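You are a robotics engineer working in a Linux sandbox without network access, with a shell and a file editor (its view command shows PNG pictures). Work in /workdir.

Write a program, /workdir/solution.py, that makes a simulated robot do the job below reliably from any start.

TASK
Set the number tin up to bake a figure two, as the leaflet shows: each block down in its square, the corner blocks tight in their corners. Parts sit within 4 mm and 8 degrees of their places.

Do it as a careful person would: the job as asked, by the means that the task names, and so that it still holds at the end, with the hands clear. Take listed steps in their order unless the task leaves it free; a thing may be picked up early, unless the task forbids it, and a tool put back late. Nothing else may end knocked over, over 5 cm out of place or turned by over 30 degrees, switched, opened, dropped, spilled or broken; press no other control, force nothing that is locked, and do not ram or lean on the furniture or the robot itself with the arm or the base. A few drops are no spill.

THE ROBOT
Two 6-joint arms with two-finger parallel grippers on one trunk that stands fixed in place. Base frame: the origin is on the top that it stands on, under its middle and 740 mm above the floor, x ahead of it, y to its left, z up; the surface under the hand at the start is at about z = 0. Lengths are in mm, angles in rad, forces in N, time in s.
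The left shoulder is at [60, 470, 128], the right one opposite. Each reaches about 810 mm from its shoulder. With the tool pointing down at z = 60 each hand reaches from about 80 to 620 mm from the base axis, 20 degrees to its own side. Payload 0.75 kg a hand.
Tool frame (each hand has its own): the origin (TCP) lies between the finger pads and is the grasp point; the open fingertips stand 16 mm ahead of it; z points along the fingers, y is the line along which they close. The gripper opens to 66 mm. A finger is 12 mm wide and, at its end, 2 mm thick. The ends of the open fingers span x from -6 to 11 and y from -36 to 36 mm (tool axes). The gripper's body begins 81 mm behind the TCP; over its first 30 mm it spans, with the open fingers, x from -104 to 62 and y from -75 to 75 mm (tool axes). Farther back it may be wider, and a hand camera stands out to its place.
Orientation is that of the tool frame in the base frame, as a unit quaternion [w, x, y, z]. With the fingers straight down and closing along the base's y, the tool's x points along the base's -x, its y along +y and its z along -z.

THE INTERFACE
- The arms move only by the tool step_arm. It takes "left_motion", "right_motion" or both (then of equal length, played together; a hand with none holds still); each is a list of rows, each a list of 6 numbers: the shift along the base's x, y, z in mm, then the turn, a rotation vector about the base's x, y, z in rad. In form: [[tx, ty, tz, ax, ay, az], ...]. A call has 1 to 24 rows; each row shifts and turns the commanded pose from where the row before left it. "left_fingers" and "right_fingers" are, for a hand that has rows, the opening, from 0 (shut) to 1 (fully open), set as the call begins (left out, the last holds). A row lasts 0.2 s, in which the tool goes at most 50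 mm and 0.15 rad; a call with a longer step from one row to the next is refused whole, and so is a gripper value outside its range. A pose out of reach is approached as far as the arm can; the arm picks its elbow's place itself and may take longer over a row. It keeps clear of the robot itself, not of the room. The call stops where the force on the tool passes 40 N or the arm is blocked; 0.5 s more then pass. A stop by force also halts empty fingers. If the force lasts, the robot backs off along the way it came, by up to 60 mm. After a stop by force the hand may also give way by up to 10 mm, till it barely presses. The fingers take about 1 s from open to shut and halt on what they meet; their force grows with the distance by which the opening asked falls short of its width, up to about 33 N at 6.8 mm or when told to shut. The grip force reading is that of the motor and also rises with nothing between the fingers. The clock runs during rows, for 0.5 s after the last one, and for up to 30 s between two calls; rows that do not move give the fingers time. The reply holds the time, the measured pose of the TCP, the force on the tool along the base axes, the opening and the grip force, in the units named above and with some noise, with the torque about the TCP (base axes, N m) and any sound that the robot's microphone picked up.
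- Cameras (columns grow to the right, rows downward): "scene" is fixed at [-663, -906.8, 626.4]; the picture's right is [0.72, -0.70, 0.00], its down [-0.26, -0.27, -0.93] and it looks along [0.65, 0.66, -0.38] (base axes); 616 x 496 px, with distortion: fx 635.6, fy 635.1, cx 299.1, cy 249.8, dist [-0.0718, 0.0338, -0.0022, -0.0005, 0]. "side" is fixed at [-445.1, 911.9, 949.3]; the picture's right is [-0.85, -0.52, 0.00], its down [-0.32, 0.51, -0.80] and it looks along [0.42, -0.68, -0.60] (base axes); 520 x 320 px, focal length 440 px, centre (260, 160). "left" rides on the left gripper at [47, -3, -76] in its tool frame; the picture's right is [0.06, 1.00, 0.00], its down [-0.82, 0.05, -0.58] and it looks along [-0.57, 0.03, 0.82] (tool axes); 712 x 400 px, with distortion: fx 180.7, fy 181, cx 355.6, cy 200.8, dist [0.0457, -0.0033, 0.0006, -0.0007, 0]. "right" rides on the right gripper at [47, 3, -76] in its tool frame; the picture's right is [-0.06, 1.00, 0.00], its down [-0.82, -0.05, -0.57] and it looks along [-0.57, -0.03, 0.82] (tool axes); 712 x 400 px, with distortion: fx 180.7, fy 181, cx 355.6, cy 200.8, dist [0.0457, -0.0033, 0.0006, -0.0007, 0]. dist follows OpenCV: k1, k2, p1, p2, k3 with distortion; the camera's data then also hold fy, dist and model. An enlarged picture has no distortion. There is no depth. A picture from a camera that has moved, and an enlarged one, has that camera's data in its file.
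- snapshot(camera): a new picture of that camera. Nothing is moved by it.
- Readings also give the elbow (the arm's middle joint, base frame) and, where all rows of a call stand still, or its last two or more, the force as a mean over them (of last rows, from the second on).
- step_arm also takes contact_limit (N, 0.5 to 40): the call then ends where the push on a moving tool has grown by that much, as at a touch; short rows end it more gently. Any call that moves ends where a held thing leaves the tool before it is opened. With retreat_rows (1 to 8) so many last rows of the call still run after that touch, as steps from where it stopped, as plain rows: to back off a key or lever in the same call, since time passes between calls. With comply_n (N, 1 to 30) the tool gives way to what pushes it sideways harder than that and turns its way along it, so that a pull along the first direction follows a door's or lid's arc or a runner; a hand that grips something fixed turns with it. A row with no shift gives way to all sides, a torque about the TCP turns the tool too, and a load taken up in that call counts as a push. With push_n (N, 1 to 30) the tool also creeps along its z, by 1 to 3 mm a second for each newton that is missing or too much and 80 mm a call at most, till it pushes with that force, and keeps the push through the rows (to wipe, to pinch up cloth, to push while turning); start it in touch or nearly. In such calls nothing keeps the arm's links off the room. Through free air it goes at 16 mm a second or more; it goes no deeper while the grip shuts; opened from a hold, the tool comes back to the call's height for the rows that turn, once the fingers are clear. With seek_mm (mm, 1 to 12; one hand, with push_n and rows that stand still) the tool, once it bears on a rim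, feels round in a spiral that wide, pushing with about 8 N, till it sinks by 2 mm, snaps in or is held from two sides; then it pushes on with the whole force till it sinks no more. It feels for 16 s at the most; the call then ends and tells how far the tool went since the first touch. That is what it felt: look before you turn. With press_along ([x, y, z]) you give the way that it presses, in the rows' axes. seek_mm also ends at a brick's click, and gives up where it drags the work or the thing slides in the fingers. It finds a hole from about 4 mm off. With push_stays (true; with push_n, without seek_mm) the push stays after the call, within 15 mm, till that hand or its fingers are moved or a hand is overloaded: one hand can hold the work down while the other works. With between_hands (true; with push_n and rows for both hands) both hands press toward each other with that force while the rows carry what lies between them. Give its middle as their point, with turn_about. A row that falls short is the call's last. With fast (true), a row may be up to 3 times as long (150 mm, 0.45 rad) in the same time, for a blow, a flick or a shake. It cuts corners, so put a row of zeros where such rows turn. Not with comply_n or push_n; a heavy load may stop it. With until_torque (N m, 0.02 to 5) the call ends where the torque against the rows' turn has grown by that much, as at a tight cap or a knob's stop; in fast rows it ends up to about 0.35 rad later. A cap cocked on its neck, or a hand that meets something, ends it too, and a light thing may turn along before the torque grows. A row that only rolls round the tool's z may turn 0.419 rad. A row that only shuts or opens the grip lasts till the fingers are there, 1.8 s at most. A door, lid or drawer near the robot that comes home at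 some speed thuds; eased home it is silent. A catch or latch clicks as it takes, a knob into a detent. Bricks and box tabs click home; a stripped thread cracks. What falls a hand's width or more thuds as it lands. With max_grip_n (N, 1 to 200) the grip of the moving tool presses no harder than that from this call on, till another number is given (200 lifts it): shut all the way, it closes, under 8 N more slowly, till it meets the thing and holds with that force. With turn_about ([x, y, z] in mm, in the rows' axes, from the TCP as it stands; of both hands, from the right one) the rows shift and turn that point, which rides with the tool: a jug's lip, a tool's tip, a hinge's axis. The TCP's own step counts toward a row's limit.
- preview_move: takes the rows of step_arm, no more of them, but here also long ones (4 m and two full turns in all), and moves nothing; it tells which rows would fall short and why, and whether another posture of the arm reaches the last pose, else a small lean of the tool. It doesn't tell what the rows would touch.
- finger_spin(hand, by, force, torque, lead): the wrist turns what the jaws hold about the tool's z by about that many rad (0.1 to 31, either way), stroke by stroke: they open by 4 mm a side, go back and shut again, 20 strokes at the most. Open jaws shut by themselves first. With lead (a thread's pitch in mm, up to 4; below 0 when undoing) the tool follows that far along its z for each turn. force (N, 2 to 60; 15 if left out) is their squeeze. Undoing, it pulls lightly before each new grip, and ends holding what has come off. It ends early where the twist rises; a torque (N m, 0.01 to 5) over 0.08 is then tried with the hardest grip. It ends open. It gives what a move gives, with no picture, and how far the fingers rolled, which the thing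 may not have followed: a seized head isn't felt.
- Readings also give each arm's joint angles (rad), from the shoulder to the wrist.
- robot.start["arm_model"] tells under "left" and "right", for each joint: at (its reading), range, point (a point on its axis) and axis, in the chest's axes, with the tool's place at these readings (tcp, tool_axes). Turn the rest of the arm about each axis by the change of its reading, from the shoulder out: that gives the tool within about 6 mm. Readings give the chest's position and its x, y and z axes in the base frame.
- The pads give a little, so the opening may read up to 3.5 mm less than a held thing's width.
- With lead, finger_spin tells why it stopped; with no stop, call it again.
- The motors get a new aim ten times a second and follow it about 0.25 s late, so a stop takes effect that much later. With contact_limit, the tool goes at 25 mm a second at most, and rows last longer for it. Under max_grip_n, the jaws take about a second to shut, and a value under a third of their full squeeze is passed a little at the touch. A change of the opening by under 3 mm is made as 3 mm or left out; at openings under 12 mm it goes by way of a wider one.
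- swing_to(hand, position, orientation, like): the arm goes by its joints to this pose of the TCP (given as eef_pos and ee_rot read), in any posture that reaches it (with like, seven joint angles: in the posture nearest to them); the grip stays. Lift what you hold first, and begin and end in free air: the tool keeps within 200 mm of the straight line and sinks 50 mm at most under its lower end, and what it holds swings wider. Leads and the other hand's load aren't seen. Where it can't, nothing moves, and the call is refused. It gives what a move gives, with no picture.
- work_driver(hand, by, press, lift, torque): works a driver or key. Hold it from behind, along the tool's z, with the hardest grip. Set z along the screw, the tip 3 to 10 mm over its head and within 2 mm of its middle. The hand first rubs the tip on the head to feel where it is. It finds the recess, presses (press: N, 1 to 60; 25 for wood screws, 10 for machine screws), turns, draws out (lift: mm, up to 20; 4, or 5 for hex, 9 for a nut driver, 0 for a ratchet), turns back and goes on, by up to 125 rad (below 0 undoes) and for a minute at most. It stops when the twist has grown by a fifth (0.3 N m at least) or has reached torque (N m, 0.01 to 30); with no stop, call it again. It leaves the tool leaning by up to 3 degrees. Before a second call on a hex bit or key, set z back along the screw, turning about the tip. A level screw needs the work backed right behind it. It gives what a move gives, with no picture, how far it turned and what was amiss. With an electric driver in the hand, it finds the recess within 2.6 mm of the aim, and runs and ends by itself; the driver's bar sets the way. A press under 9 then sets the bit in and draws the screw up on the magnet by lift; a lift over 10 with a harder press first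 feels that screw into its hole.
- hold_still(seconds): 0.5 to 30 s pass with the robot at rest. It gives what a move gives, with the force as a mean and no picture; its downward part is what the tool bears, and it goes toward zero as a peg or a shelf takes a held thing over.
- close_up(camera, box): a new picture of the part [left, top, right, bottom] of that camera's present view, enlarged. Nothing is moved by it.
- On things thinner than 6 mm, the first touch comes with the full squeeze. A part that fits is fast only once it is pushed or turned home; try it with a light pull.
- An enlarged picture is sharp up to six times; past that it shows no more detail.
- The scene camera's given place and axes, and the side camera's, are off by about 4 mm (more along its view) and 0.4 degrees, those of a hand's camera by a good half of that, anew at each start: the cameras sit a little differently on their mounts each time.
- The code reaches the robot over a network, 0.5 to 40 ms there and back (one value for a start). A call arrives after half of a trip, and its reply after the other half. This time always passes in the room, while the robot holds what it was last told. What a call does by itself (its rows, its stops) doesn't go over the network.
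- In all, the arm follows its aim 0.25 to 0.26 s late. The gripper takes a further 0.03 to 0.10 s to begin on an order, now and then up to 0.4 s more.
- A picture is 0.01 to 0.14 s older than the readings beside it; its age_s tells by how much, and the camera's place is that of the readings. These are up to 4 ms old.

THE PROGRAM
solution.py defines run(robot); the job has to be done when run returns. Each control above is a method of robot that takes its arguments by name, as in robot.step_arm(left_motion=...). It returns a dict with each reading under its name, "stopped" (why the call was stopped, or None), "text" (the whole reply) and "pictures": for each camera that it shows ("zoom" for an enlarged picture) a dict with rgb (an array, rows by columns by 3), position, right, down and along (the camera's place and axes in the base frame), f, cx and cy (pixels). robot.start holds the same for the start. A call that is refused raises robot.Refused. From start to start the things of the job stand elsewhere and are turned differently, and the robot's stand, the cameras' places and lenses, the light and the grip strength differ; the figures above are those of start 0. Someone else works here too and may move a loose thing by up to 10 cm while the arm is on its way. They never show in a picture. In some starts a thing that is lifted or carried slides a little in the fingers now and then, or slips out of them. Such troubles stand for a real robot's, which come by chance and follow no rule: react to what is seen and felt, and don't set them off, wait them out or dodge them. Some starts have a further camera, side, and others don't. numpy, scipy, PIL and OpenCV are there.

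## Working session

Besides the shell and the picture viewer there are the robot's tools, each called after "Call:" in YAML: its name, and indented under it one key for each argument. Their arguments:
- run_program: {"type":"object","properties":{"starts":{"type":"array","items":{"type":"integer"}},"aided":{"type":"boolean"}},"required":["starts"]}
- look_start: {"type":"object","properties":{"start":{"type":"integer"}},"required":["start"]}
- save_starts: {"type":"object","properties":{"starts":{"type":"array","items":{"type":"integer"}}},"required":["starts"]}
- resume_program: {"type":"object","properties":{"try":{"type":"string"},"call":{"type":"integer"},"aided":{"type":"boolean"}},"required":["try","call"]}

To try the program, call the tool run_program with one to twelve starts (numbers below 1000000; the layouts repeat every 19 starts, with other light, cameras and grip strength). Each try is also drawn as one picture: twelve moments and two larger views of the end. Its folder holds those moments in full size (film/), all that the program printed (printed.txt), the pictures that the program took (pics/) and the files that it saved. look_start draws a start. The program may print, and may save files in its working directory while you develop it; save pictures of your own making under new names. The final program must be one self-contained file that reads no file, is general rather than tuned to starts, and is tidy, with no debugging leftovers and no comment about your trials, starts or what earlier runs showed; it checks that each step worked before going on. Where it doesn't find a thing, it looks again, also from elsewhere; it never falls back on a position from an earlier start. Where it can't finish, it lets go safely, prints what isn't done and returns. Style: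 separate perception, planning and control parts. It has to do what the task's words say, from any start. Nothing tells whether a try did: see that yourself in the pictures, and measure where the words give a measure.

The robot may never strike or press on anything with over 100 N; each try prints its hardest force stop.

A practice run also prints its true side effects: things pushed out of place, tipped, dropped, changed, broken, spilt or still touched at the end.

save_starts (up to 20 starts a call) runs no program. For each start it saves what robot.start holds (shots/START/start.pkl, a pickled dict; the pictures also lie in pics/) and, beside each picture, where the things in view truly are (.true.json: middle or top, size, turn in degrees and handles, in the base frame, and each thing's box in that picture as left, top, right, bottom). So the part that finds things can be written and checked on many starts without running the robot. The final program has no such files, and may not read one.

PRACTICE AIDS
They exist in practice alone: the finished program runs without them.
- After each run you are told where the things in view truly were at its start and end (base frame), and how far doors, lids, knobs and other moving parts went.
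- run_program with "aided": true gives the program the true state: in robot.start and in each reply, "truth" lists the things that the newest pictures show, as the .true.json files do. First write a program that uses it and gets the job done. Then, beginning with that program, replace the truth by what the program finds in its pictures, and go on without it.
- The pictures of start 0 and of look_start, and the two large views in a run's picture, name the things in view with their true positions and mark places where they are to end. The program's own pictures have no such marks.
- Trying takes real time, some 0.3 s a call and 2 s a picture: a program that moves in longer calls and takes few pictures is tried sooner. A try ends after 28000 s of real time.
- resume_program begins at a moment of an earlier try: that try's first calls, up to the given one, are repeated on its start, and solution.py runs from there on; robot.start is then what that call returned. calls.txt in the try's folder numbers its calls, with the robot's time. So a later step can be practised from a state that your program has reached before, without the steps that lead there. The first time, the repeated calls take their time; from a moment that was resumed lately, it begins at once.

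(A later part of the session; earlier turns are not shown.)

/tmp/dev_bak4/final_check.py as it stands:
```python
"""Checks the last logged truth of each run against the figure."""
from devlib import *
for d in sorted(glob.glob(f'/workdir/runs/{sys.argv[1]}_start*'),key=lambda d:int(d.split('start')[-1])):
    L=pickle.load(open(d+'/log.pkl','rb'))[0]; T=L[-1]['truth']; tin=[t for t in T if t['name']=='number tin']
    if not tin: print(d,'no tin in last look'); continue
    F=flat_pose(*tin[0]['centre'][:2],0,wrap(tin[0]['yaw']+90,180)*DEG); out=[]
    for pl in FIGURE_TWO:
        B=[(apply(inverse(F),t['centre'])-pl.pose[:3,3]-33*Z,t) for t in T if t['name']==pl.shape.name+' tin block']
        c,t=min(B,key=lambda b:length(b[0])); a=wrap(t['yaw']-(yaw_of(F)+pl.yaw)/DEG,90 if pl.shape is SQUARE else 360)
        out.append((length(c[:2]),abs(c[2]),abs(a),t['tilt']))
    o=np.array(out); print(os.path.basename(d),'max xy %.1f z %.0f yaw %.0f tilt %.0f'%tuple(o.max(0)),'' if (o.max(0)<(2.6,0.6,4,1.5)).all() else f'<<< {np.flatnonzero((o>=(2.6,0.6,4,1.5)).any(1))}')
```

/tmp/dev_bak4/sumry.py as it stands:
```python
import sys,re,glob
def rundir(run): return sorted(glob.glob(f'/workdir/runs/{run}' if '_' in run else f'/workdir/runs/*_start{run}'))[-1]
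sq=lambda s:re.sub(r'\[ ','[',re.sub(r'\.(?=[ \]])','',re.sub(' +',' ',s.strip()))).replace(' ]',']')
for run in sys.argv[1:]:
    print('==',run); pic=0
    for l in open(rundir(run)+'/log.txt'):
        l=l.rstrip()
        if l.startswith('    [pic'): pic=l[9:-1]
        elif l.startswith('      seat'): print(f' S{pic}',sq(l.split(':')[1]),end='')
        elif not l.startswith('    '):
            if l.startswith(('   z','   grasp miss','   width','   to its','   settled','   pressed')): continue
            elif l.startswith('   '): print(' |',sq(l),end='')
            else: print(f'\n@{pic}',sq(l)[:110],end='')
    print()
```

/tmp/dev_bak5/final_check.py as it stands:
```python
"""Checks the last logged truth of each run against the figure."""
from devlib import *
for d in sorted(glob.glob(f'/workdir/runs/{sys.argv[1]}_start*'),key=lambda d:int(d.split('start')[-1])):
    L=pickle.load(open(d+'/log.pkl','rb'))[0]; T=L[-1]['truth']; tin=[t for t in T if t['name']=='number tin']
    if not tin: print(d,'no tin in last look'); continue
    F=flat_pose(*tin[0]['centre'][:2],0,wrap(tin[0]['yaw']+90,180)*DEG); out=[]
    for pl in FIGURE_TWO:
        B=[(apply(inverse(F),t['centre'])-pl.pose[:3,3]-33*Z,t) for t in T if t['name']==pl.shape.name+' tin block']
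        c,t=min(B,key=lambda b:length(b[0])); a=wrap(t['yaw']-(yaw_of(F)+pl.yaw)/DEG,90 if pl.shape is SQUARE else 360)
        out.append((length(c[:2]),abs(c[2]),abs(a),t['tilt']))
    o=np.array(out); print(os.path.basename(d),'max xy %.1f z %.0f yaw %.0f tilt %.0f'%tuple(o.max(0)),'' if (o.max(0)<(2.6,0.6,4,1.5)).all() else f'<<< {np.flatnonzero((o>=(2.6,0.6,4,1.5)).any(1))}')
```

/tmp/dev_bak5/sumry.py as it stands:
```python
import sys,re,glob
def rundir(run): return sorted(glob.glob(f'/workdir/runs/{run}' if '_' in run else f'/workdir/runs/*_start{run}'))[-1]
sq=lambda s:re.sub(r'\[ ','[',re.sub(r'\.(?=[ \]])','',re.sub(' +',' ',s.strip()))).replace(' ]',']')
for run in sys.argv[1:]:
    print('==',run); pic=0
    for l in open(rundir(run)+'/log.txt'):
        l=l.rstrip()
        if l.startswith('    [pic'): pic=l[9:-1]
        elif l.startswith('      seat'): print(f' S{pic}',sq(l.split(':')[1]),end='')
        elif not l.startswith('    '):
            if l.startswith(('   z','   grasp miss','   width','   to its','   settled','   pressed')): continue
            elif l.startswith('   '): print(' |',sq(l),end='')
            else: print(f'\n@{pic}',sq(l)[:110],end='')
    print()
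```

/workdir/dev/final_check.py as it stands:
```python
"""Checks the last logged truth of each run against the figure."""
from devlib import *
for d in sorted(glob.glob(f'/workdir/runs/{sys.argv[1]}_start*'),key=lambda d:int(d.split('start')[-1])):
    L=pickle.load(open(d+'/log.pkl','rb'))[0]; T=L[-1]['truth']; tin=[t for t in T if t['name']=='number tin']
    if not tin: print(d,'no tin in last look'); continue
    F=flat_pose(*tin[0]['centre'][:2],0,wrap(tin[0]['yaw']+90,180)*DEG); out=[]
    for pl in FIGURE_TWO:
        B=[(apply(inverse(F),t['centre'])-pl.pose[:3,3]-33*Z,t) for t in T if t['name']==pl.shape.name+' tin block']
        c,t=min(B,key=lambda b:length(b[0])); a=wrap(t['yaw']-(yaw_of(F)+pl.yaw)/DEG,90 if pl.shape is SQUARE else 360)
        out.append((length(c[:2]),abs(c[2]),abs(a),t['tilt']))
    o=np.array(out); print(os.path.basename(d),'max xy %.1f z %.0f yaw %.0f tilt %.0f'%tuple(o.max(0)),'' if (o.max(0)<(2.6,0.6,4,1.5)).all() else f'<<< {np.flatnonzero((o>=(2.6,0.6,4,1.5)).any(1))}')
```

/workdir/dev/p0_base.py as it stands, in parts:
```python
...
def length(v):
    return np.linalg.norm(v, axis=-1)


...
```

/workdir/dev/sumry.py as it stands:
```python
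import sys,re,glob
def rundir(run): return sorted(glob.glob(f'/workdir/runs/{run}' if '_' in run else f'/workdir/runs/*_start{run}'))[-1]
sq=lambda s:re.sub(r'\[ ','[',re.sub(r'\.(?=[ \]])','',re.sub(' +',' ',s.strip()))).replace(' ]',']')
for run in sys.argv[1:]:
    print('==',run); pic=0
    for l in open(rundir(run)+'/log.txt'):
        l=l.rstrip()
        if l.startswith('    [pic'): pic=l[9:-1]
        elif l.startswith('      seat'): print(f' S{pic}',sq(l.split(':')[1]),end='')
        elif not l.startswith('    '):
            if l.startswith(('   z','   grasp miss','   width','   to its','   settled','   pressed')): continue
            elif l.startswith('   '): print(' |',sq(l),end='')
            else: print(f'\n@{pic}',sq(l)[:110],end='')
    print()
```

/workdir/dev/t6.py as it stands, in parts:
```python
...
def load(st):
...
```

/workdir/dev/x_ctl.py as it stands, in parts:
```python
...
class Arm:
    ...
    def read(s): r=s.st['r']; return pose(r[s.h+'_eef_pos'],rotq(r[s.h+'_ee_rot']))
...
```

Call:
run_program:
  starts: [2014,2015,2016,2023,126,3002,3003,3004,3007,3008,3011,3016]
  aided: true

```text
start 2014: the program ran to its end; ended at 686 s after 501 calls; force stops 0; side effects: none; picture: runs/023_start2014/film.png
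truly, at the start (base frame, mm): number tin middle [273.0, 36.0, 25.0], turned -88.0 degrees; square tin block middle [285.0, 339.0, 41.0], turned -168.0 degrees; square tin block middle [167.0, 225.0, 37.0], turned 2.0 degrees; square tin block middle [369.0, 359.0, 41.0], turned 12.0 degrees; square tin block middle [261.0, 237.0, 41.0], turned 22.0 degrees; corner tin block middle [296.0, -211.0, 41.0], turned 158.0 degrees; corner tin block middle [23.0, -262.0, 33.0], turned -135.0 degrees; corner tin block middle [360.0, -81.0, 4.0], turned 12.0 degrees; corner tin block middle [400.0, -296.0, 41.0], turned -25.0 degrees; corner block board middle [336.0, -215.0, 4.0], turned -91.0 degrees; number tin leaflet middle [550.0, 4.0, 133.0], turned -90.0 degrees; square block board middle [282.0, 263.0, 4.0], turned -88.0 degrees
truly, at the end (base frame, mm): number tin middle [273.0, 36.0, 25.0], turned -88.0 degrees; square tin block middle [223.0, -18.0, 37.0], turned -179.0 degrees; square tin block middle [221.0, 34.0, 37.0], turned 92.0 degrees; square tin block middle [324.0, 38.0, 37.0], turned -179.0 degrees; square tin block middle [324.0, 89.0, 37.0], turned -178.0 degrees; corner tin block middle [376.0, 91.0, 37.0], turned -178.0 degrees; corner tin block middle [380.0, -14.0, 37.0], turned 92.0 degrees; corner tin block middle [274.0, -16.0, 37.0], turned 0.0 degrees; corner tin block middle [271.0, 88.0, 37.0], turned -178.0 degrees; square block board middle [282.0, 263.0, 4.0], turned -88.0 degrees; corner block board middle [336.0, -214.0, 4.0], turned -91.0 degrees
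calls 501 looks 162 real s 1402

start 2015: the program ran to its end; ended at 518 s after 350 calls; force stops 0; side effects: none; picture: runs/023_start2015/film.png
truly, at the start (base frame, mm): number tin middle [281.0, 73.0, 25.0], turned 84.0 degrees; square tin block middle [217.0, 396.0, 39.0], turned 40.0 degrees; square tin block middle [282.0, 257.0, 41.0], turned -97.0 degrees; square tin block middle [321.0, 362.0, 41.0], turned 103.0 degrees; square tin block middle [355.0, 281.0, 41.0], turned 6.0 degrees; corner tin block middle [224.0, -106.0, 38.0], turned -146.0 degrees; corner tin block middle [133.0, -275.0, 33.0], turned 163.0 degrees; corner tin block middle [430.0, -145.0, 41.0], turned 82.0 degrees; corner tin block middle [429.0, -296.0, 25.0], turned -19.0 degrees; corner block board middle [350.0, -153.0, 4.0], turned -81.0 degrees; square block board middle [330.0, 305.0, 4.0], turned -90.0 degrees; number tin leaflet middle [599.0, 128.0, 133.0], turned -92.0 degrees
truly, at the end (base frame, mm): number tin middle [281.0, 73.0, 25.0], turned 84.0 degrees; square tin block middle [230.0, 78.0, 37.0], turned -96.0 degrees; square tin block middle [333.0, 68.0, 37.0], turned 84.0 degrees; square tin block middle [339.0, 120.0, 37.0], turned 84.0 degrees; square tin block middle [224.0, 27.0, 37.0], turned -96.0 degrees; corner tin block middle [391.0, 114.0, 37.0], turned 173.0 degrees; corner tin block middle [288.0, 126.0, 37.0], turned 174.0 degrees; corner tin block middle [380.0, 10.0, 37.0], turned 84.0 degrees; corner tin block middle [276.0, 22.0, 37.0], turned -5.0 degrees; square block board middle [330.0, 305.0, 4.0], turned -90.0 degrees; corner block board middle [350.0, -153.0, 4.0], turned -81.0 degrees
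Trying again: a move was stopped: stopped in row 6 (right hand): the held thing left the tool; the commanded pose is now the measured one.
calls 350 looks 121 real s 1000

start 2016: the program ran to its end; ended at 553 s after 396 calls; force stops 0; side effects: none; picture: runs/023_start2016/film.png
truly, at the start (base frame, mm): number tin middle [257.0, 63.0, 25.0], turned -93.0 degrees; square tin block middle [229.0, 398.0, 41.0], turned -126.0 degrees; square tin block middle [196.0, 241.0, 41.0], turned -69.0 degrees; square tin block middle [339.0, 414.0, 41.0], turned 115.0 degrees; square tin block middle [313.0, 225.0, 41.0], turned 71.0 degrees; corner tin block middle [287.0, -116.0, 41.0], turned 51.0 degrees; corner tin block middle [212.0, -243.0, 41.0], turned 172.0 degrees; corner tin block middle [412.0, -105.0, 0.0], turned -72.0 degrees; corner tin block middle [351.0, -267.0, 41.0], turned -111.0 degrees; corner block board middle [274.0, -169.0, 4.0], turned -85.0 degrees; number tin leaflet middle [557.0, 86.0, 133.0], turned -90.0 degrees; square block board middle [282.0, 321.0, 4.0], turned -88.0 degrees
truly, at the end (base frame, mm): number tin middle [257.0, 63.0, 25.0], turned -93.0 degrees; square tin block middle [206.0, 65.0, 37.0], turned 177.0 degrees; square tin block middle [309.0, 61.0, 37.0], turned -93.0 degrees; square tin block middle [312.0, 113.0, 37.0], turned -92.0 degrees; square tin block middle [203.0, 13.0, 37.0], turned 87.0 degrees; corner tin block middle [259.0, 115.0, 37.0], turned 178.0 degrees; corner tin block middle [364.0, 111.0, 37.0], turned 177.0 degrees; corner tin block middle [254.0, 10.0, 37.0], turned -2.0 degrees; corner tin block middle [359.0, 6.0, 37.0], turned 87.0 degrees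; square block board middle [282.0, 321.0, 4.0], turned -88.0 degrees; corner block board middle [274.0, -169.0, 4.0], turned -85.0 degrees
calls 396 looks 134 real s 1167

start 2023: the program ran to its end; ended at 503 s after 350 calls; force stops 0; side effects: none; picture: runs/023_start2023/film.png
truly, at the start (base frame, mm): number tin middle [306.0, 28.0, 25.0], turned -93.0 degrees; square tin block middle [300.0, 329.0, 41.0], turned -88.0 degrees; square tin block middle [257.0, 238.0, 41.0], turned -84.0 degrees; square tin block middle [423.0, 291.0, 41.0], turned 77.0 degrees; square tin block middle [371.0, 217.0, 41.0], turned -94.0 degrees; corner tin block middle [201.0, -91.0, 25.0], turned -118.0 degrees; corner tin block middle [232.0, -328.0, 33.0], turned -66.0 degrees; corner tin block middle [317.0, -209.0, 41.0], turned -102.0 degrees; corner tin block middle [402.0, -289.0, 41.0], turned -16.0 degrees; corner block board middle [324.0, -207.0, 4.0], turned -110.0 degrees; number tin leaflet middle [576.0, -22.0, 133.0], turned -89.0 degrees; square block board middle [326.0, 268.0, 4.0], turned -94.0 degrees
truly, at the end (base frame, mm): number tin middle [306.0, 28.0, 25.0], turned -93.0 degrees; square tin block middle [359.0, 26.0, 37.0], turned 87.0 degrees; square tin block middle [255.0, 30.0, 37.0], turned -93.0 degrees; square tin block middle [252.0, -22.0, 37.0], turned 87.0 degrees; square tin block middle [360.0, 78.0, 37.0], turned 87.0 degrees; corner tin block middle [303.0, -25.0, 37.0], turned -3.0 degrees; corner tin block middle [310.0, 81.0, 37.0], turned 177.0 degrees; corner tin block middle [413.0, 76.0, 37.0], turned 177.0 degrees; corner tin block middle [408.0, -28.0, 37.0], turned 87.0 degrees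; square block board middle [326.0, 268.0, 4.0], turned -94.0 degrees; corner block board middle [324.0, -207.0, 4.0], turned -110.0 degrees
calls 350 looks 122 real s 992

start 126: the program ran to its end; ended at 390 s after 277 calls; force stops 0; side effects: none; picture: runs/023_start126/film.png
truly, at the start (base frame, mm): number tin middle [268.0, 9.0, 25.0], turned -90.0 degrees; square tin block middle [219.0, 355.0, 41.0], turned 69.0 degrees; square tin block middle [195.0, 255.0, 41.0], turned 14.0 degrees; square tin block middle [300.0, 314.0, 41.0], turned 145.0 degrees; square tin block middle [317.0, 157.0, 41.0], turned 34.0 degrees; corner tin block middle [183.0, -158.0, 41.0], turned 177.0 degrees; corner tin block middle [188.0, -334.0, 33.0], turned 78.0 degrees; corner tin block middle [384.0, -167.0, 41.0], turned -85.0 degrees; corner tin block middle [377.0, -307.0, 41.0], turned -85.0 degrees; number tin leaflet middle [525.0, 8.0, 133.0], turned -90.0 degrees; corner block board middle [280.0, -205.0, 4.0], turned -90.0 degrees; square block board middle [266.0, 254.0, 4.0], turned -103.0 degrees
truly, at the end (base frame, mm): number tin middle [268.0, 10.0, 25.0], turned -90.0 degrees; square tin block middle [216.0, 9.0, 37.0], turned 0.0 degrees; square tin block middle [216.0, -43.0, 37.0], turned 90.0 degrees; square tin block middle [319.0, 9.0, 37.0], turned -1.0 degrees; square tin block middle [319.0, 61.0, 37.0], turned -89.0 degrees; corner tin block middle [373.0, 62.0, 37.0], turned -180.0 degrees; corner tin block middle [267.0, -43.0, 37.0], turned 0.0 degrees; corner tin block middle [372.0, -42.0, 37.0], turned 90.0 degrees; corner tin block middle [267.0, 62.0, 37.0], turned 180.0 degrees; square block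 board middle [266.0, 254.0, 4.0], turned -103.0 degrees; corner block board middle [280.0, -205.0, 4.0], turned -90.0 degrees
Trying again: the tin is not where it was.
calls 277 looks 105 real s 810

start 3002: the program ran to its end; ended at 501 s after 341 calls; force stops 0; side effects: none; picture: runs/023_start3002/film.png
truly, at the start (base frame, mm): number tin middle [273.0, 36.0, 25.0], turned -88.0 degrees; square tin block middle [285.0, 339.0, 41.0], turned -168.0 degrees; square tin block middle [167.0, 225.0, 37.0], turned 2.0 degrees; square tin block middle [369.0, 359.0, 41.0], turned 12.0 degrees; square tin block middle [260.0, 237.0, 41.0], turned 22.0 degrees; corner tin block middle [296.0, -211.0, 41.0], turned 158.0 degrees; corner tin block middle [23.0, -262.0, 33.0], turned -135.0 degrees; corner tin block middle [360.0, -81.0, 4.0], turned 12.0 degrees; corner tin block middle [400.0, -296.0, 41.0], turned -25.0 degrees; corner block board middle [336.0, -215.0, 4.0], turned -91.0 degrees; number tin leaflet middle [550.0, 4.0, 133.0], turned -90.0 degrees; square block board middle [282.0, 263.0, 4.0], turned -88.0 degrees
truly, at the end (base frame, mm): number tin middle [274.0, 36.0, 25.0], turned -88.0 degrees; square tin block middle [224.0, -18.0, 37.0], turned -177.0 degrees; square tin block middle [222.0, 33.0, 37.0], turned 91.0 degrees; square tin block middle [326.0, 38.0, 37.0], turned -179.0 degrees; square tin block middle [324.0, 90.0, 37.0], turned -178.0 degrees; corner tin block middle [376.0, 92.0, 37.0], turned -178.0 degrees; corner tin block middle [380.0, -14.0, 37.0], turned 92.0 degrees; corner tin block middle [275.0, -17.0, 37.0], turned 1.0 degrees; corner tin block middle [273.0, 88.0,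 37.0], turned -178.0 degrees; square block board middle [282.0, 264.0, 4.0], turned -88.0 degrees; corner block board middle [330.0, -222.0, 4.0], turned -88.0 degrees
calls 341 looks 118 real s 1030

start 3003: the program ran to its end; ended at 486 s after 342 calls; force stops 0; side effects: none; picture: runs/023_start3003/film.png
truly, at the start (base frame, mm): number tin middle [281.0, 73.0, 25.0], turned 84.0 degrees; square tin block middle [217.0, 396.0, 39.0], turned 40.0 degrees; square tin block middle [282.0, 257.0, 41.0], turned -97.0 degrees; square tin block middle [321.0, 362.0, 41.0], turned 103.0 degrees; square tin block middle [355.0, 281.0, 41.0], turned 6.0 degrees; corner tin block middle [224.0, -106.0, 38.0], turned -146.0 degrees; corner tin block middle [133.0, -275.0, 33.0], turned 163.0 degrees; corner tin block middle [430.0, -145.0, 41.0], turned 82.0 degrees; corner tin block middle [429.0, -296.0, 25.0], turned -19.0 degrees; corner block board middle [350.0, -153.0, 4.0], turned -81.0 degrees; square block board middle [330.0, 305.0, 4.0], turned -90.0 degrees; number tin leaflet middle [599.0, 128.0, 133.0], turned -92.0 degrees
truly, at the end (base frame, mm): number tin middle [281.0, 73.0, 25.0], turned 84.0 degrees; square tin block middle [229.0, 78.0, 37.0], turned -6.0 degrees; square tin block middle [223.0, 26.0, 37.0], turned 174.0 degrees; square tin block middle [333.0, 68.0, 37.0], turned 83.0 degrees; square tin block middle [338.0, 119.0, 37.0], turned -6.0 degrees; corner tin block middle [391.0, 115.0, 37.0], turned 174.0 degrees; corner tin block middle [287.0, 125.0, 37.0], turned 173.0 degrees; corner tin block middle [379.0, 10.0, 37.0], turned 83.0 degrees; corner tin block middle [275.0, 21.0, 37.0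], turned -5.0 degrees; square block board middle [330.0, 305.0, 4.0], turned -90.0 degrees; corner block board middle [350.0, -153.0, 4.0], turned -81.0 degrees
Trying again: a move was stopped: stopped in row 8 (left hand): the held thing left the tool; the commanded pose is now the measured one.
calls 342 looks 124 real s 969

start 3004: the program ran to its end; ended at 748 s after 475 calls; force stops 0; side effects: none; picture: runs/023_start3004/film.png
truly, at the start (base frame, mm): number tin middle [257.0, 63.0, 25.0], turned -93.0 degrees; square tin block middle [229.0, 398.0, 41.0], turned -126.0 degrees; square tin block middle [196.0, 241.0, 41.0], turned -69.0 degrees; square tin block middle [339.0, 414.0, 41.0], turned 115.0 degrees; square tin block middle [313.0, 225.0, 41.0], turned 71.0 degrees; corner tin block middle [287.0, -116.0, 41.0], turned 51.0 degrees; corner tin block middle [212.0, -243.0, 41.0], turned 172.0 degrees; corner tin block middle [412.0, -105.0, 0.0], turned -72.0 degrees; corner tin block middle [351.0, -267.0, 41.0], turned -111.0 degrees; corner block board middle [274.0, -169.0, 4.0], turned -85.0 degrees; square block board middle [282.0, 321.0, 4.0], turned -88.0 degrees; number tin leaflet middle [557.0, 86.0, 133.0], turned -90.0 degrees
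truly, at the end (base frame, mm): number tin middle [257.0, 63.0, 25.0], turned -93.0 degrees; square tin block middle [205.0, 65.0, 37.0], turned 177.0 degrees; square tin block middle [309.0, 61.0, 37.0], turned 88.0 degrees; square tin block middle [203.0, 13.0, 37.0], turned -3.0 degrees; square tin block middle [311.0, 113.0, 37.0], turned 177.0 degrees; corner tin block middle [254.0, 11.0, 37.0], turned -3.0 degrees; corner tin block middle [359.0, 7.0, 37.0], turned 87.0 degrees; corner tin block middle [260.0, 114.0, 37.0], turned 177.0 degrees; corner tin block middle [364.0, 111.0, 37.0], turned 177.0 degrees; square block board middle [282.0, 321.0, 4.0], turned -88.0 degrees; corner block board middle [274.0, -169.0, 4.0], turned -85.0 degrees
Trying again: a move was stopped: stopped in row 7 (left hand): the held thing left the tool; the commanded pose is now the measured one.
Trying again: the held block is not to be seen.
Trying again: the held block is not to be seen.
Trying again: the corner has moved.
Trying again: a move was stopped: stopped in row 7 (left hand): the held thing left the tool; the commanded pose is now the measured one.
Trying again: the block does not get over its place.
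Trying again: the corner is no longer where it was.
calls 475 looks 158 real s 1501

start 3007: the program ran to its end; ended at 755 s after 505 calls; force stops 0; side effects: none; picture: runs/023_start3007/film.png
truly, at the start (base frame, mm): number tin middle [273.0, 38.0, 25.0], turned 88.0 degrees; square tin block middle [269.0, 345.0, 41.0], turned 44.0 degrees; square tin block middle [177.0, 184.0, 41.0], turned 61.0 degrees; square tin block middle [396.0, 277.0, 38.0], turned -85.0 degrees; square tin block middle [387.0, 185.0, 39.0], turned -158.0 degrees; corner tin block middle [282.0, -96.0, 41.0], turned -21.0 degrees; corner tin block middle [153.0, -329.0, 0.0], turned 119.0 degrees; corner tin block middle [423.0, -152.0, 27.0], turned 159.0 degrees; corner tin block middle [351.0, -215.0, 41.0], turned 20.0 degrees; corner block board middle [279.0, -199.0, 4.0], turned -88.0 degrees; square block board middle [279.0, 252.0, 4.0], turned -92.0 degrees; number tin leaflet middle [539.0, 16.0, 133.0], turned -86.0 degrees
truly, at the end (base frame, mm): number tin middle [273.0, 38.0, 25.0], turned 88.0 degrees; square tin block middle [325.0, 37.0, 37.0], turned -1.0 degrees; square tin block middle [327.0, 89.0, 37.0], turned 87.0 degrees; square tin block middle [219.0, -12.0, 37.0], turned -92.0 degrees; square tin block middle [220.0, 40.0, 37.0], turned 88.0 degrees; corner tin block middle [379.0, 86.0, 37.0], turned 179.0 degrees; corner tin block middle [271.0, -14.0, 37.0], turned -1.0 degrees; corner tin block middle [275.0, 90.0, 37.0], turned 177.0 degrees; corner tin block middle [375.0, -18.0, 37.0], turned 88.0 degrees; square block board middle [279.0, 252.0, 4.0], turned -92.0 degrees; corner block board middle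 [279.0, -199.0, 4.0], turned -88.0 degrees
Trying again: the tin is not where it was.
Trying again: the tin is not where it was.
Trying again: the corner is no longer where it was.
Trying again: the corner is no longer where it was.
Trying again: the corner is no longer where it was.
calls 505 looks 169 real s 1526

start 3008: the program ran to its end; ended at 443 s after 312 calls; force stops 0; side effects: none; picture: runs/023_start3008/film.png
truly, at the start (base frame, mm): number tin middle [201.0, -17.0, 25.0], turned -88.0 degrees; square tin block middle [199.0, 315.0, 41.0], turned 4.0 degrees; square tin block middle [138.0, 154.0, 41.0], turned -61.0 degrees; square tin block middle [304.0, 235.0, 41.0], turned 39.0 degrees; square tin block middle [266.0, 137.0, 41.0], turned -106.0 degrees; corner tin block middle [182.0, -207.0, 41.0], turned -90.0 degrees; corner tin block middle [203.0, -398.0, 25.0], turned 19.0 degrees; corner tin block middle [275.0, -181.0, 41.0], turned -39.0 degrees; corner tin block middle [351.0, -330.0, 37.0], turned 0.0 degrees; number tin leaflet middle [476.0, -39.0, 133.0], turned -96.0 degrees; corner block board middle [230.0, -255.0, 4.0], turned -90.0 degrees; square block board middle [236.0, 218.0, 4.0], turned -92.0 degrees
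truly, at the end (base frame, mm): number tin middle [201.0, -17.0, 25.0], turned -88.0 degrees; square tin block middle [149.0, -19.0, 37.0], turned -88.0 degrees; square tin block middle [250.0, 37.0, 37.0], turned 92.0 degrees; square tin block middle [150.0, -71.0, 37.0], turned 2.0 degrees; square tin block middle [253.0, -15.0, 37.0], turned 1.0 degrees; corner tin block middle [303.0, 40.0, 37.0], turned -178.0 degrees; corner tin block middle [202.0, -70.0, 37.0], turned 3.0 degrees; corner tin block middle [307.0, -66.0, 37.0], turned 93.0 degrees; corner tin block middle [199.0, 35.0, 37.0], turned -178.0 degrees; corner block board middle [230.0, -255.0, 4.0], turned -90.0 degrees; square block board middle [236.0, 218.0, 4.0], turned -92.0 degrees
Trying again: the corner has moved.
calls 312 looks 112 real s 925

start 3011: the program ran to its end; ended at 513 s after 355 calls; force stops 0; side effects: none; picture: runs/023_start3011/film.png
truly, at the start (base frame, mm): number tin middle [306.0, 28.0, 25.0], turned -93.0 degrees; square tin block middle [300.0, 329.0, 41.0], turned -88.0 degrees; square tin block middle [257.0, 238.0, 41.0], turned -84.0 degrees; square tin block middle [423.0, 291.0, 41.0], turned 77.0 degrees; square tin block middle [371.0, 217.0, 41.0], turned -94.0 degrees; corner tin block middle [201.0, -91.0, 25.0], turned -118.0 degrees; corner tin block middle [232.0, -328.0, 33.0], turned -66.0 degrees; corner tin block middle [317.0, -209.0, 41.0], turned -102.0 degrees; corner tin block middle [402.0, -289.0, 41.0], turned -16.0 degrees; corner block board middle [324.0, -207.0, 4.0], turned -110.0 degrees; square block board middle [326.0, 268.0, 4.0], turned -94.0 degrees; number tin leaflet middle [576.0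, -22.0, 133.0], turned -89.0 degrees
truly, at the end (base frame, mm): number tin middle [306.0, 28.0, 25.0], turned -93.0 degrees; square tin block middle [360.0, 78.0, 37.0], turned -3.0 degrees; square tin block middle [358.0, 26.0, 37.0], turned -4.0 degrees; square tin block middle [254.0, 31.0, 37.0], turned -3.0 degrees; square tin block middle [252.0, -21.0, 37.0], turned 178.0 degrees; corner tin block middle [304.0, -24.0, 37.0], turned -2.0 degrees; corner tin block middle [308.0, 80.0, 37.0], turned 178.0 degrees; corner tin block middle [413.0, 75.0, 37.0], turned 176.0 degrees; corner tin block middle [408.0, -30.0, 37.0], turned 87.0 degrees; square block board middle [326.0, 268.0, 4.0], turned -94.0 degrees; corner block board middle [324.0, -207.0, 4.0], turned -110.0 degrees
calls 355 looks 122 real s 1026

start 3016: the program ran to its end; ended at 639 s after 451 calls; force stops 0; side effects: none; picture: runs/023_start3016/film.png
truly, at the start (base frame, mm): number tin middle [301.0, 26.0, 25.0], turned -86.0 degrees; square tin block middle [307.0, 298.0, 41.0], turned -16.0 degrees; square tin block middle [241.0, 210.0, 41.0], turned -52.0 degrees; square tin block middle [439.0, 324.0, 38.0], turned 160.0 degrees; square tin block middle [433.0, 199.0, 39.0], turned 104.0 degrees; corner tin block middle [285.0, -192.0, 41.0], turned -13.0 degrees; corner tin block middle [198.0, -353.0, 0.0], turned 149.0 degrees; corner tin block middle [475.0, -138.0, 25.0], turned 138.0 degrees; corner tin block middle [378.0, -253.0, 41.0], turned -175.0 degrees; corner block board middle [330.0, -205.0, 4.0], turned -90.0 degrees; square block board middle [323.0, 247.0, 4.0], turned -90.0 degrees; number tin leaflet middle [592.0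, 58.0, 133.0], turned -88.0 degrees
truly, at the end (base frame, mm): number tin middle [302.0, 26.0, 25.0], turned -86.0 degrees; square tin block middle [353.0, 30.0, 37.0], turned 93.0 degrees; square tin block middle [351.0, 82.0, 37.0], turned 94.0 degrees; square tin block middle [253.0, -30.0, 37.0], turned 95.0 degrees; square tin block middle [250.0, 22.0, 37.0], turned 94.0 degrees; corner tin block middle [410.0, -18.0, 37.0], turned 94.0 degrees; corner tin block middle [299.0, 79.0, 37.0], turned -176.0 degrees; corner tin block middle [304.0, -26.0, 37.0], turned 4.0 degrees; corner tin block middle [403.0, 85.0, 37.0], turned -176.0 degrees; square block board middle [323.0, 247.0, 4.0], turned -90.0 degrees; corner block board middle [330.0, -205.0, 4.0], turned -90.0 degrees
Trying again: the corner is no longer where it was.
calls 451 looks 148 real s 1290
```

```bash
cd /workdir/dev; python final_check.py 023; python sumry.py 023_start2014 023_start3004 023_start3007 023_start126 023_start3016 023_start3002| grep -v "square: " | sed 's/ S[0-9]* \[[^]]*\] \[[^]]*\]/ S/g; s/width 15.0 //; s/array//' | cut -c1-170
```

```text
023_start126 max xy 1.4 z 0 yaw 1 tilt 0 
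023_start2014 max xy 2.1 z 0 yaw 2 tilt 0 
023_start2015 max xy 2.0 z 0 yaw 1 tilt 0 
023_start2016 max xy 1.6 z 0 yaw 1 tilt 0 
023_start2023 max xy 1.7 z 0 yaw 0 tilt 0 
023_start3002 max xy 1.7 z 0 yaw 1 tilt 0 
023_start3003 max xy 1.6 z 0 yaw 1 tilt 0 
023_start3004 max xy 1.6 z 0 yaw 1 tilt 0 
023_start3007 max xy 1.0 z 0 yaw 1 tilt 0 
023_start3008 max xy 1.4 z 0 yaw 1 tilt 0 
023_start3011 max xy 1.1 z 0 yaw 1 tilt 0 
023_start3016 max xy 1.6 z 0 yaw 1 tilt 0 
== 023_start2014

@16 leaflet (230, 50, 0) (([458., -0., 10]), 4, 82, np.float64(0.9))
@137 top left corner: right cost 10.8 tilt 30 from [304 -210 37] leaning 0 S S
@168 top right corner: right cost 4.0 tilt 0 from [21 -248 31] leaning 1 | to (([243., -352., 4]), 0)
@193 top right corner: right cost 4.0 tilt 0 from [242 -341 30] leaning 0 | to (([237., -328., 4]), 0)
@217 top right corner: right cost 4.0 tilt 0 from [240 -337 30] leaning 1 | to (([228., -343., 4]), 0)
@242 top right corner: right cost 4.0 tilt 0 from [241 -339 30] leaning 1 | to (([228., -337., 4]), 0)
@265 top right corner: right cost 4.0 tilt 0 from [249 -343 29] leaning 1 | to (([228., -343., 4]), 0)
@289 top right corner: right cost 4.0 tilt 0 from [241 -339 30] leaning 1 | to (([228., -343., 4]), 0)
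@313 top right corner: right cost 4.0 tilt 0 from [241 -339 30] leaning 1 | to (([228., -337., 4]), 0)
@335 top right corner: right cost 4.0 tilt 0 from [241 -345 30] leaning 9 | to (([228., -343., 4]), 0)
@363 top right corner: right cost 4.0 tilt 0 from [241 -339 30] leaning 1 S S
@392 middle left corner: right cost 7.5 tilt 20 from [387 -307 40] leaning 1 S S
@423 middle right corner: right cost inf tilt 60 from [362 -94 15] leaning 91
@425 middle right corner: right cost 28.7 width 45.4 tilt 90 from [362 -95 17] leaning 92 | to (([307., -245., 4]), 90)
@447 middle right corner: right cost 14.8 tilt 45 from [299 -220 24] leaning 90 | to (([138., -223., 4]), 0)
@470 middle right corner: right cost 3.9 tilt 0 from [151 -219 39] leaning 1 S S S S S S S S S S
== 023_start3004

@16 leaflet (230, 50, 0) (([464., 80., 7]), 2, 81, np.float64(0.82))
@52 Trying again: a move was stopped: stopped in row 7 (left hand): the held thing left the tool; the commanded po
@144 top left corner: right cost 9.6 tilt 30 from [347 -270 35] leaning 3 | to (([338., 16., 6]), 0)
@160 Trying again: the held block is not to be seen. | to (([347., 23., 5]), 0)
@165 Trying again: the held block is not to be seen. S S S S
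@179 top left corner: left cost 5.2 tilt 15 from [274 -134 29] leaning 11
@182 Trying again: the corner has moved.
@182 top left corner: left cost 9.6 tilt 30 from [283 -127 35] leaning 0
@191 Trying again: a move was stopped: stopped in row 7 (left hand): the held thing left the tool; the commanded po
@197 top left corner: right cost 9.7 tilt 30 from [373 -286 34] leaning 1
@220 Trying again: the block does not get over its place. S S S S
@241 top left corner: left cost 6.9 tilt 15 from [150 -129 24] leaning 3 | to (([138., 263., 4]), 0)
@267 top left corner: left cost 3.3 tilt 0 from [151 262 22] leaning 0 S S
@301 top right corner: right cost 4.1 tilt 15 from [215 -258 33] leaning 4
@306 Trying again: the corner is no longer where it was.
@308 top right corner: right cost 3.9 tilt 15 from [231 -235 37] leaning 6 S S
@338 middle left corner: right cost 25.3 width 45.4 tilt 90 from [416 -112 16] leaning 89 | to (([143., -245., 4]), 90)
@360 middle left corner: left cost 14.2 tilt 30 from [150 -218 20] leaning 87 | to (([147., 272., 4]), 0)
@388 middle left corner: left cost 3.9 tilt 0 from [149 259 23] leaning 0 S S
@416 middle right corner: right cost 15.0 tilt 45 from [329 -156 28] leaning 90 | to (([303., -232., 4]), 0)
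@441 middle right corner: right cost 3.9 tilt 0 from [294 -217 32] leaning 2 S S S S S S S S S S
== 023_start3007

@16 leaflet (230, 50, 0) (([445., 10., 2]), 4, 86, np.float64(0.84))
@142 top left corner: right cost 9.4 tilt 30 from [350 -218 41] leaning 2
@168 Trying again: the tin is not where it was.
@184 Trying again: the tin is not where it was. S S S S
@200 top left corner: left cost 9.3 tilt 20 from [271 -106 34] leaning 0 S S
@233 top right corner: right cost 4.7 tilt 15 from [269 -250 35] leaning 3 S S
@263 middle left corner: right cost 29.4 width 45.4 tilt 90 from [155 -316 6] leaning 91 | to (([143., -245., 4]), 90)
@290 middle left corner: left cost 15.7 tilt 45 from [151 -218 17] leaning 90 | to (([363., 362., 4]), 0)
@316 middle left corner: left cost 3.9 tilt 0 from [362 350 32] leaning 0
@319 Trying again: the corner is no longer where it was.
@321 middle left corner: left cost 15.2 tilt 45 from [365 390 13] leaning 89
@328 Trying again: the corner is no longer where it was.
@331 middle left corner: right cost 24.9 width 45.4 tilt 90 from [418 -152 20] leaning 86 | to (([309., -246., 29]), 90)
@356 middle left corner: left cost 17.0 tilt 45 from [364 393 10] leaning 88
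@365 Trying again: the corner is no longer where it was.
@368 middle left corner: left cost 15.9 tilt 45 from [303 -219 23] leaning 92 | to (([159., 239., 4]), 0)
@395 middle left corner: left cost 4.1 tilt 0 from [147 231 23] leaning 12 S S S
@436 middle right corner: left cost 16.7 tilt 60 from [364 393 11] leaning 88 | to (([228., 227., 4]), 0)
@462 middle right corner: left cost 3.5 tilt 0 from [242 231 31] leaning 2 S S S S S S S S S S S
== 023_start126

@16 leaflet (230, 50, 0) (([431., 7., -1]), 0, 85, np.float64(0.89))
@137 top left corner: right cost 6.6 tilt 20 from [190 -147 34] leaning 1
@158 Trying again: the tin is not where it was. S S
@183 top right corner: right cost 3.0 tilt 0 from [371 -142 37] leaning 1 S S
@213 middle left corner: right cost 4.3 tilt 10 from [364 -311 33] leaning 3 S S
@244 middle right corner: right cost 5.9 tilt 15 from [193 -357 25] leaning 2 S S S S S S S S S S
== 023_start3016

@16 leaflet (230, 50, 0) (([499., 64., 5]), 1, 80, np.float64(0.84))
@131 top left corner: right cost 9.9 tilt 30 from [384 -241 34] leaning 1 | to (([293., 63., 6]), 0)
@154 top left corner: left cost 3.8 tilt 0 from [302 75 33] leaning 6 S S
@186 top right corner: right cost 4.1 tilt 15 from [277 -201 34] leaning 1 | to (([387., -322., 4]), 0)
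@212 top right corner: right cost 4.0 tilt 15 from [393 -310 32] leaning 1
@215 Trying again: the corner is no longer where it was.
@217 top right corner: right cost 15.8 tilt 45 from [382 -348 14] leaning 89 | to (([258., -217., 4]), 0)
@244 top right corner: right cost 4.1 tilt 15 from [271 -218 33] leaning 1 S S S
@281 middle left corner: right cost 29.9 width 45.4 tilt 90 from [203 -346 13] leaning 88 | to (([157., -245., 4]), 90)
@309 middle left corner: right cost 24.3 width 45.4 tilt 90 from [456 -134 21] leaning 75 | to (([350., -238., 29]), 90)
@333 middle left corner: left cost 16.1 tilt 45 from [151 -217 12] leaning 90 | to (([138., 233., 4]), 0)
@361 middle left corner: left cost 3.1 tilt 0 from [151 229 28] leaning 1 S S
@393 middle right corner: right cost 14.7 tilt 45 from [327 -222 25] leaning 90 | to (([153., -208., 4]), 0)
@420 middle right corner: right cost 3.3 tilt 0 from [152 -219 26] leaning 1 S S S S S S S S S S
== 023_start3002

@16 leaflet (230, 50, 0) (([469., 1., 3]), 4, 79, np.float64(0.87))
@150 top left corner: right cost 10.4 tilt 30 from [307 -211 36] leaning 0 S S
@182 top right corner: right cost 4.0 tilt 15 from [23 -244 32] leaning 1 S S
@212 middle left corner: right cost 7.2 tilt 20 from [387 -304 31] leaning 1 S S
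@240 middle right corner: right cost inf tilt 60 from [365 -92 16] leaning 91
@242 middle right corner: right cost inf tilt 60 from [364 -91 17] leaning 92 | nudge [400 -74 31] [-42 -24 -0]
@252 middle right corner: right cost inf tilt 60 from [343 -95 16] leaning 99 | nudge [377 -72 28] [-34 -34 -0]
@262 middle right corner: right cost 25.9 width 45.4 tilt 90 from [324 -105 16] leaning 99 | to (([307., -245., 4]), 90)
@286 middle right corner: right cost 15.7 tilt 45 from [300 -221 20] leaning 91 | to (([138., -223., 4]), 0)
@311 middle right corner: right cost 3.9 tilt 0 from [152 -220 32] leaning 1 S S S S S S S S S S
```

```bash
cd /workdir/dev; cat > t57.py <<'E'
from devlib import *
import re
for d in sorted(glob.glob(f'/workdir/runs/{sys.argv[1]}_*/log.pkl')):
    L,M=pickle.load(open(d,'rb')); t=open(d[:-3]+'txt').read(); LL={l['n']:l for l in L}; MM={n:(k,r) for n,k,r in M}
    for m in re.finditer(r'((?: +lag [^\n]*\n)+) *\[pic (\d+)\]\n *\w+ at [^\n]*worth ([-\d.]+)',t):
        lags=[float(x.split()[-1]) for x in re.findall(r'lag \[([^\]]*)\]',m.group(1))]; n=int(m.group(2))
        k,r=MM[n-2]; side='right' if 'right_motion' in k else 'left'; p=np.array(r[side+'_eef_pos'])
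        def near(r): return min([x for x in r['truth'] if 'tin block' in x['name']],key=lambda x:length((x['centre']-p)[:2]))
        a,b=near(MM[n-3][1]),near(LL[n]); 
        print(d.split('/')[3][9:],n,side[0],p.round().astype(int),len(lags),lags[:1],lags[-5:],'F',MM[n-4][1][side+'_contact_force'][2],a['centre'],a['tilt'],'->',b['centre'],b['tilt'],'w',m.group(3))
E
python t57.py 023 | sed 's/\.0\([],]\)/\1/g; s/, /,/g; s/  */ /g'
```

```text
2014 193 r [ 243 -333 66] 8 [0.4] [0.3,0.8,2.2,2.2,5] F 20.4 [247,-347,33] 1 -> [247,-348,33] 0 w 0.77
2014 217 r [ 240 -344 66] 6 [-0.4] [0.4,-1.1,0.5,2.7,4.8] F 21.8 [236,-327,33] 0 -> [236,-327,33] 0 w 0.95
2014 242 r [ 250 -340 68] 8 [0.9] [0.3,0.8,0.2,2.8,5.1] F 20.2 [232,-343,33] 1 -> [232,-343,33] 0 w 0.92
2014 265 r [ 254 -348 69] 6 [-1] [-0.6,1.6,2.9,3.8,4.3] F 16.5 [235,-339,39] 14 -> [232,-341,37] 14 w 0.55
2014 289 r [ 249 -340 66] 7 [0.2] [-0.5,-0.2,1.1,3.9,6] F 21.8 [232,-342,34] 2 -> [232,-343,33] 0 w 0.92
2014 313 r [ 250 -340 68] 7 [0.1] [1.1,0.2,0.7,3.2,6.1] F 21.1 [233,-342,33] 1 -> [232,-343,33] 0 w 0.94
2014 335 r [ 252 -347 72] 5 [-0.5] [-0.5,0.3,2.6,3.8,5.1] F 14.0 [232,-340,40] 9 -> [232,-343,37] 12 w 0.64
2014 363 r [ 249 -338 65] 7 [-0.9] [-0.2,-0.5,-0.3,2.5,5.5] F 23.2 [233,-341,34] 2 -> [232,-342,33] 0 w 0.94
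2014 447 r [ 292 -224 47] 4 [-2] [-2,0.9,2,4.8] F 19.1 [293,-207,8] 90 -> [293,-207,8] 90 w 0.93
2014 470 r [ 160 -218 70] 3 [0.4] [0.4,2.7,5.6] F 15.1 [135,-225,33] 0 -> [135,-225,33] 0 w 0.90
2015 278 r [ 155 -215 62] 9 [0.4] [1,0.4,1.2,2.5,5.3] F 13.4 [157,-221,33] 0 -> [157,-221,33] 0 w 0.95
2015 315 r [ 307 -217 70] 6 [0.1] [0.5,0.6,0.5,1.8,4.4] F 8.5 [306,-225,41] 1 -> [307,-225,41] 0 w 0.93
2016 227 r [ 392 -366 65] 9 [0.1] [0.4,-0.2,1.1,3.1,4.9] F 10.3 [396,-382,33] 1 -> [396,-382,33] 0 w 0.54
2016 253 r [ 394 -369 66] 9 [0.4] [0.5,0.4,1.5,3.5,5.6] F 12.0 [397,-383,33] 2 -> [397,-382,33] 0 w 0.88
2016 334 r [ 298 -221 50] 4 [0.3] [0.3,1.2,1.5,4.1] F 16.0 [304,-228,8] 90 -> [304,-228,8] 90 w 0.93
2016 361 r [ 161 -216 57] 9 [-0.8] [-0.3,-0.1,-0,2.5,4.7] F 16.4 [137,-217,33] 0 -> [137,-217,33] 0 w 0.91
2023 285 r [ 310 -220 53] 8 [-0.5] [-1.1,-0.8,0.8,3.4,5.7] F 17.6 [289,-229,34] 89 -> [289,-228,33] 90 w 0.95
2023 315 r [ 150 -219 62] 12 [0.1] [-0.2,-0.2,1.7,3.9,5.2] F 16.4 [163,-233,33] 0 -> [163,-233,33] 0 w 0.90
3002 286 r [ 302 -224 50] 6 [-0.6] [-0.1,0.1,1.9,3,5.9] F 16.2 [297,-210,8] 89 -> [297,-210,8] 90 w 0.93
3002 311 r [ 159 -218 68] 7 [0.7] [0.2,0.7,1.1,4,6.6] F 18.6 [134,-225,33] 0 -> [134,-225,33] 0 w 0.95
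3003 307 r [ 159 -218 62] 9 [-0.2] [0,-0.1,0.5,2.3,4.8] F 15.3 [161,-225,33] 0 -> [161,-224,33] 0 w 0.90
3004 175 r [ 362 -278 78] 2 [2.7] [2.7,5.4] F 16.2 [376,-290,38] 11 -> [381,-295,33] 0 w -1.13
3004 237 r [ 146 -128 60] 8 [-0.8] [0.7,0.7,3.2,3.8,6] F 15.7 [158,-130,34] 4 -> [158,-130,34] 3 w 0.91
3004 267 l [156 254 64] 6 [-1.1] [-0.1,-0.2,0.3,1.9,4.6] F 20.7 [142,271,34] 2 -> [142,272,33] 0 w 0.91
3004 360 r [ 149 -222 44] 5 [0] [0,0.7,1.2,1.5,4.1] F 20.9 [147,-216,5] 90 -> [147,-216,5] 88 w 0.89
3004 388 l [152 252 61] 9 [-0.6] [-0.9,-0.7,0.7,1.2,4] F 21.3 [150,277,33] 0 -> [148,277,33] 0 w 0.93
3004 441 r [ 302 -218 64] 5 [0.8] [0.8,-0.6,1.8,3.4,4.5] F 10.2 [304,-224,41] 3 -> [303,-223,41] 0 w 0.92
3007 197 r [ 267 -250 77] 4 [-1.3] [-1.3,-0.4,2.4,4.6] F 15.4 [271,-228,41] 2 -> [270,-229,41] 0 w 0.66
3007 290 r [ 153 -223 49] 8 [0.2] [0.4,0.4,1.4,1.9,4.8] F 20.7 [153,-209,5] 88 -> [153,-209,5] 89 w 0.94
3007 316 l [359 340 69] 6 [0.1] [-0.2,-0.1,-0.5,2.3,5.1] F 11.4 [361,366,41] 0 -> [367,396,0] 90 w -0.73
3007 356 r [ 290 -221 55] 6 [-0.3] [-0.9,-0.3,1.8,3.1,5.6] F 17.4 [309,-204,34] 89 -> [309,-204,33] 90 w 0.94
3007 395 l [152 226 62] 9 [0] [0.2,1.1,2.6,3.3,4.4] F 11.4 [157,237,39] 7 -> [154,237,37] 12 w 0.89
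3007 462 l [253 235 71] 6 [0] [0.5,-0.4,0.3,1.7,4.2] F 8.6 [235,228,42] 1 -> [236,228,41] 0 w 0.89
3008 276 r [ 247 -343 78] 3 [-0.4] [-0.4,2.4,5] F 18.6 [239,-356,43] 4 -> [238,-358,41] 0 w 0.87
3011 288 r [ 312 -212 56] 7 [-0.8] [-0.2,-1.2,0.8,3.5,6.5] F 19.4 [295,-219,34] 89 -> [295,-218,33] 90 w 0.93
3011 316 r [ 151 -219 64] 9 [-0.2] [0.9,0.8,-0.2,1.9,4.1] F 11.9 [156,-236,33] 1 -> [155,-235,33] 0 w 0.93
3016 212 r [ 393 -304 73] 6 [0] [0.2,0.9,0.4,2.4,5] F 13.1 [385,-320,42] 1 -> [376,-350,0] 90 w -2.08
3016 244 r [ 285 -219 75] 7 [0.1] [-0,0.4,0.6,3.5,6.3] F 12.5 [260,-211,41] 0 -> [260,-211,41] 0 w 0.95
3016 309 r [ 150 -224 38] 10 [0] [0.1,0.5,0.8,2.7,5] F 24.3 [152,-213,0] 90 -> [152,-213,0] 90 w 0.92
3016 333 r [ 318 -226 54] 5 [-0.1] [-0.1,0.1,0.6,2.8,5.7] F 14.3 [327,-210,34] 90 -> [328,-210,33] 90 w 0.90
3016 361 l [164 223 64] 8 [0.2] [-0.3,0.4,1,3.5,6.6] F 17.2 [139,226,34] 0 -> [139,226,33] 0 w 0.90
3016 420 r [ 154 -217 61] 8 [0.3] [-0.1,0.7,0.5,1.3,4.2] F 13.2 [153,-205,33] 0 -> [153,-205,33] 0 w 0.96
```

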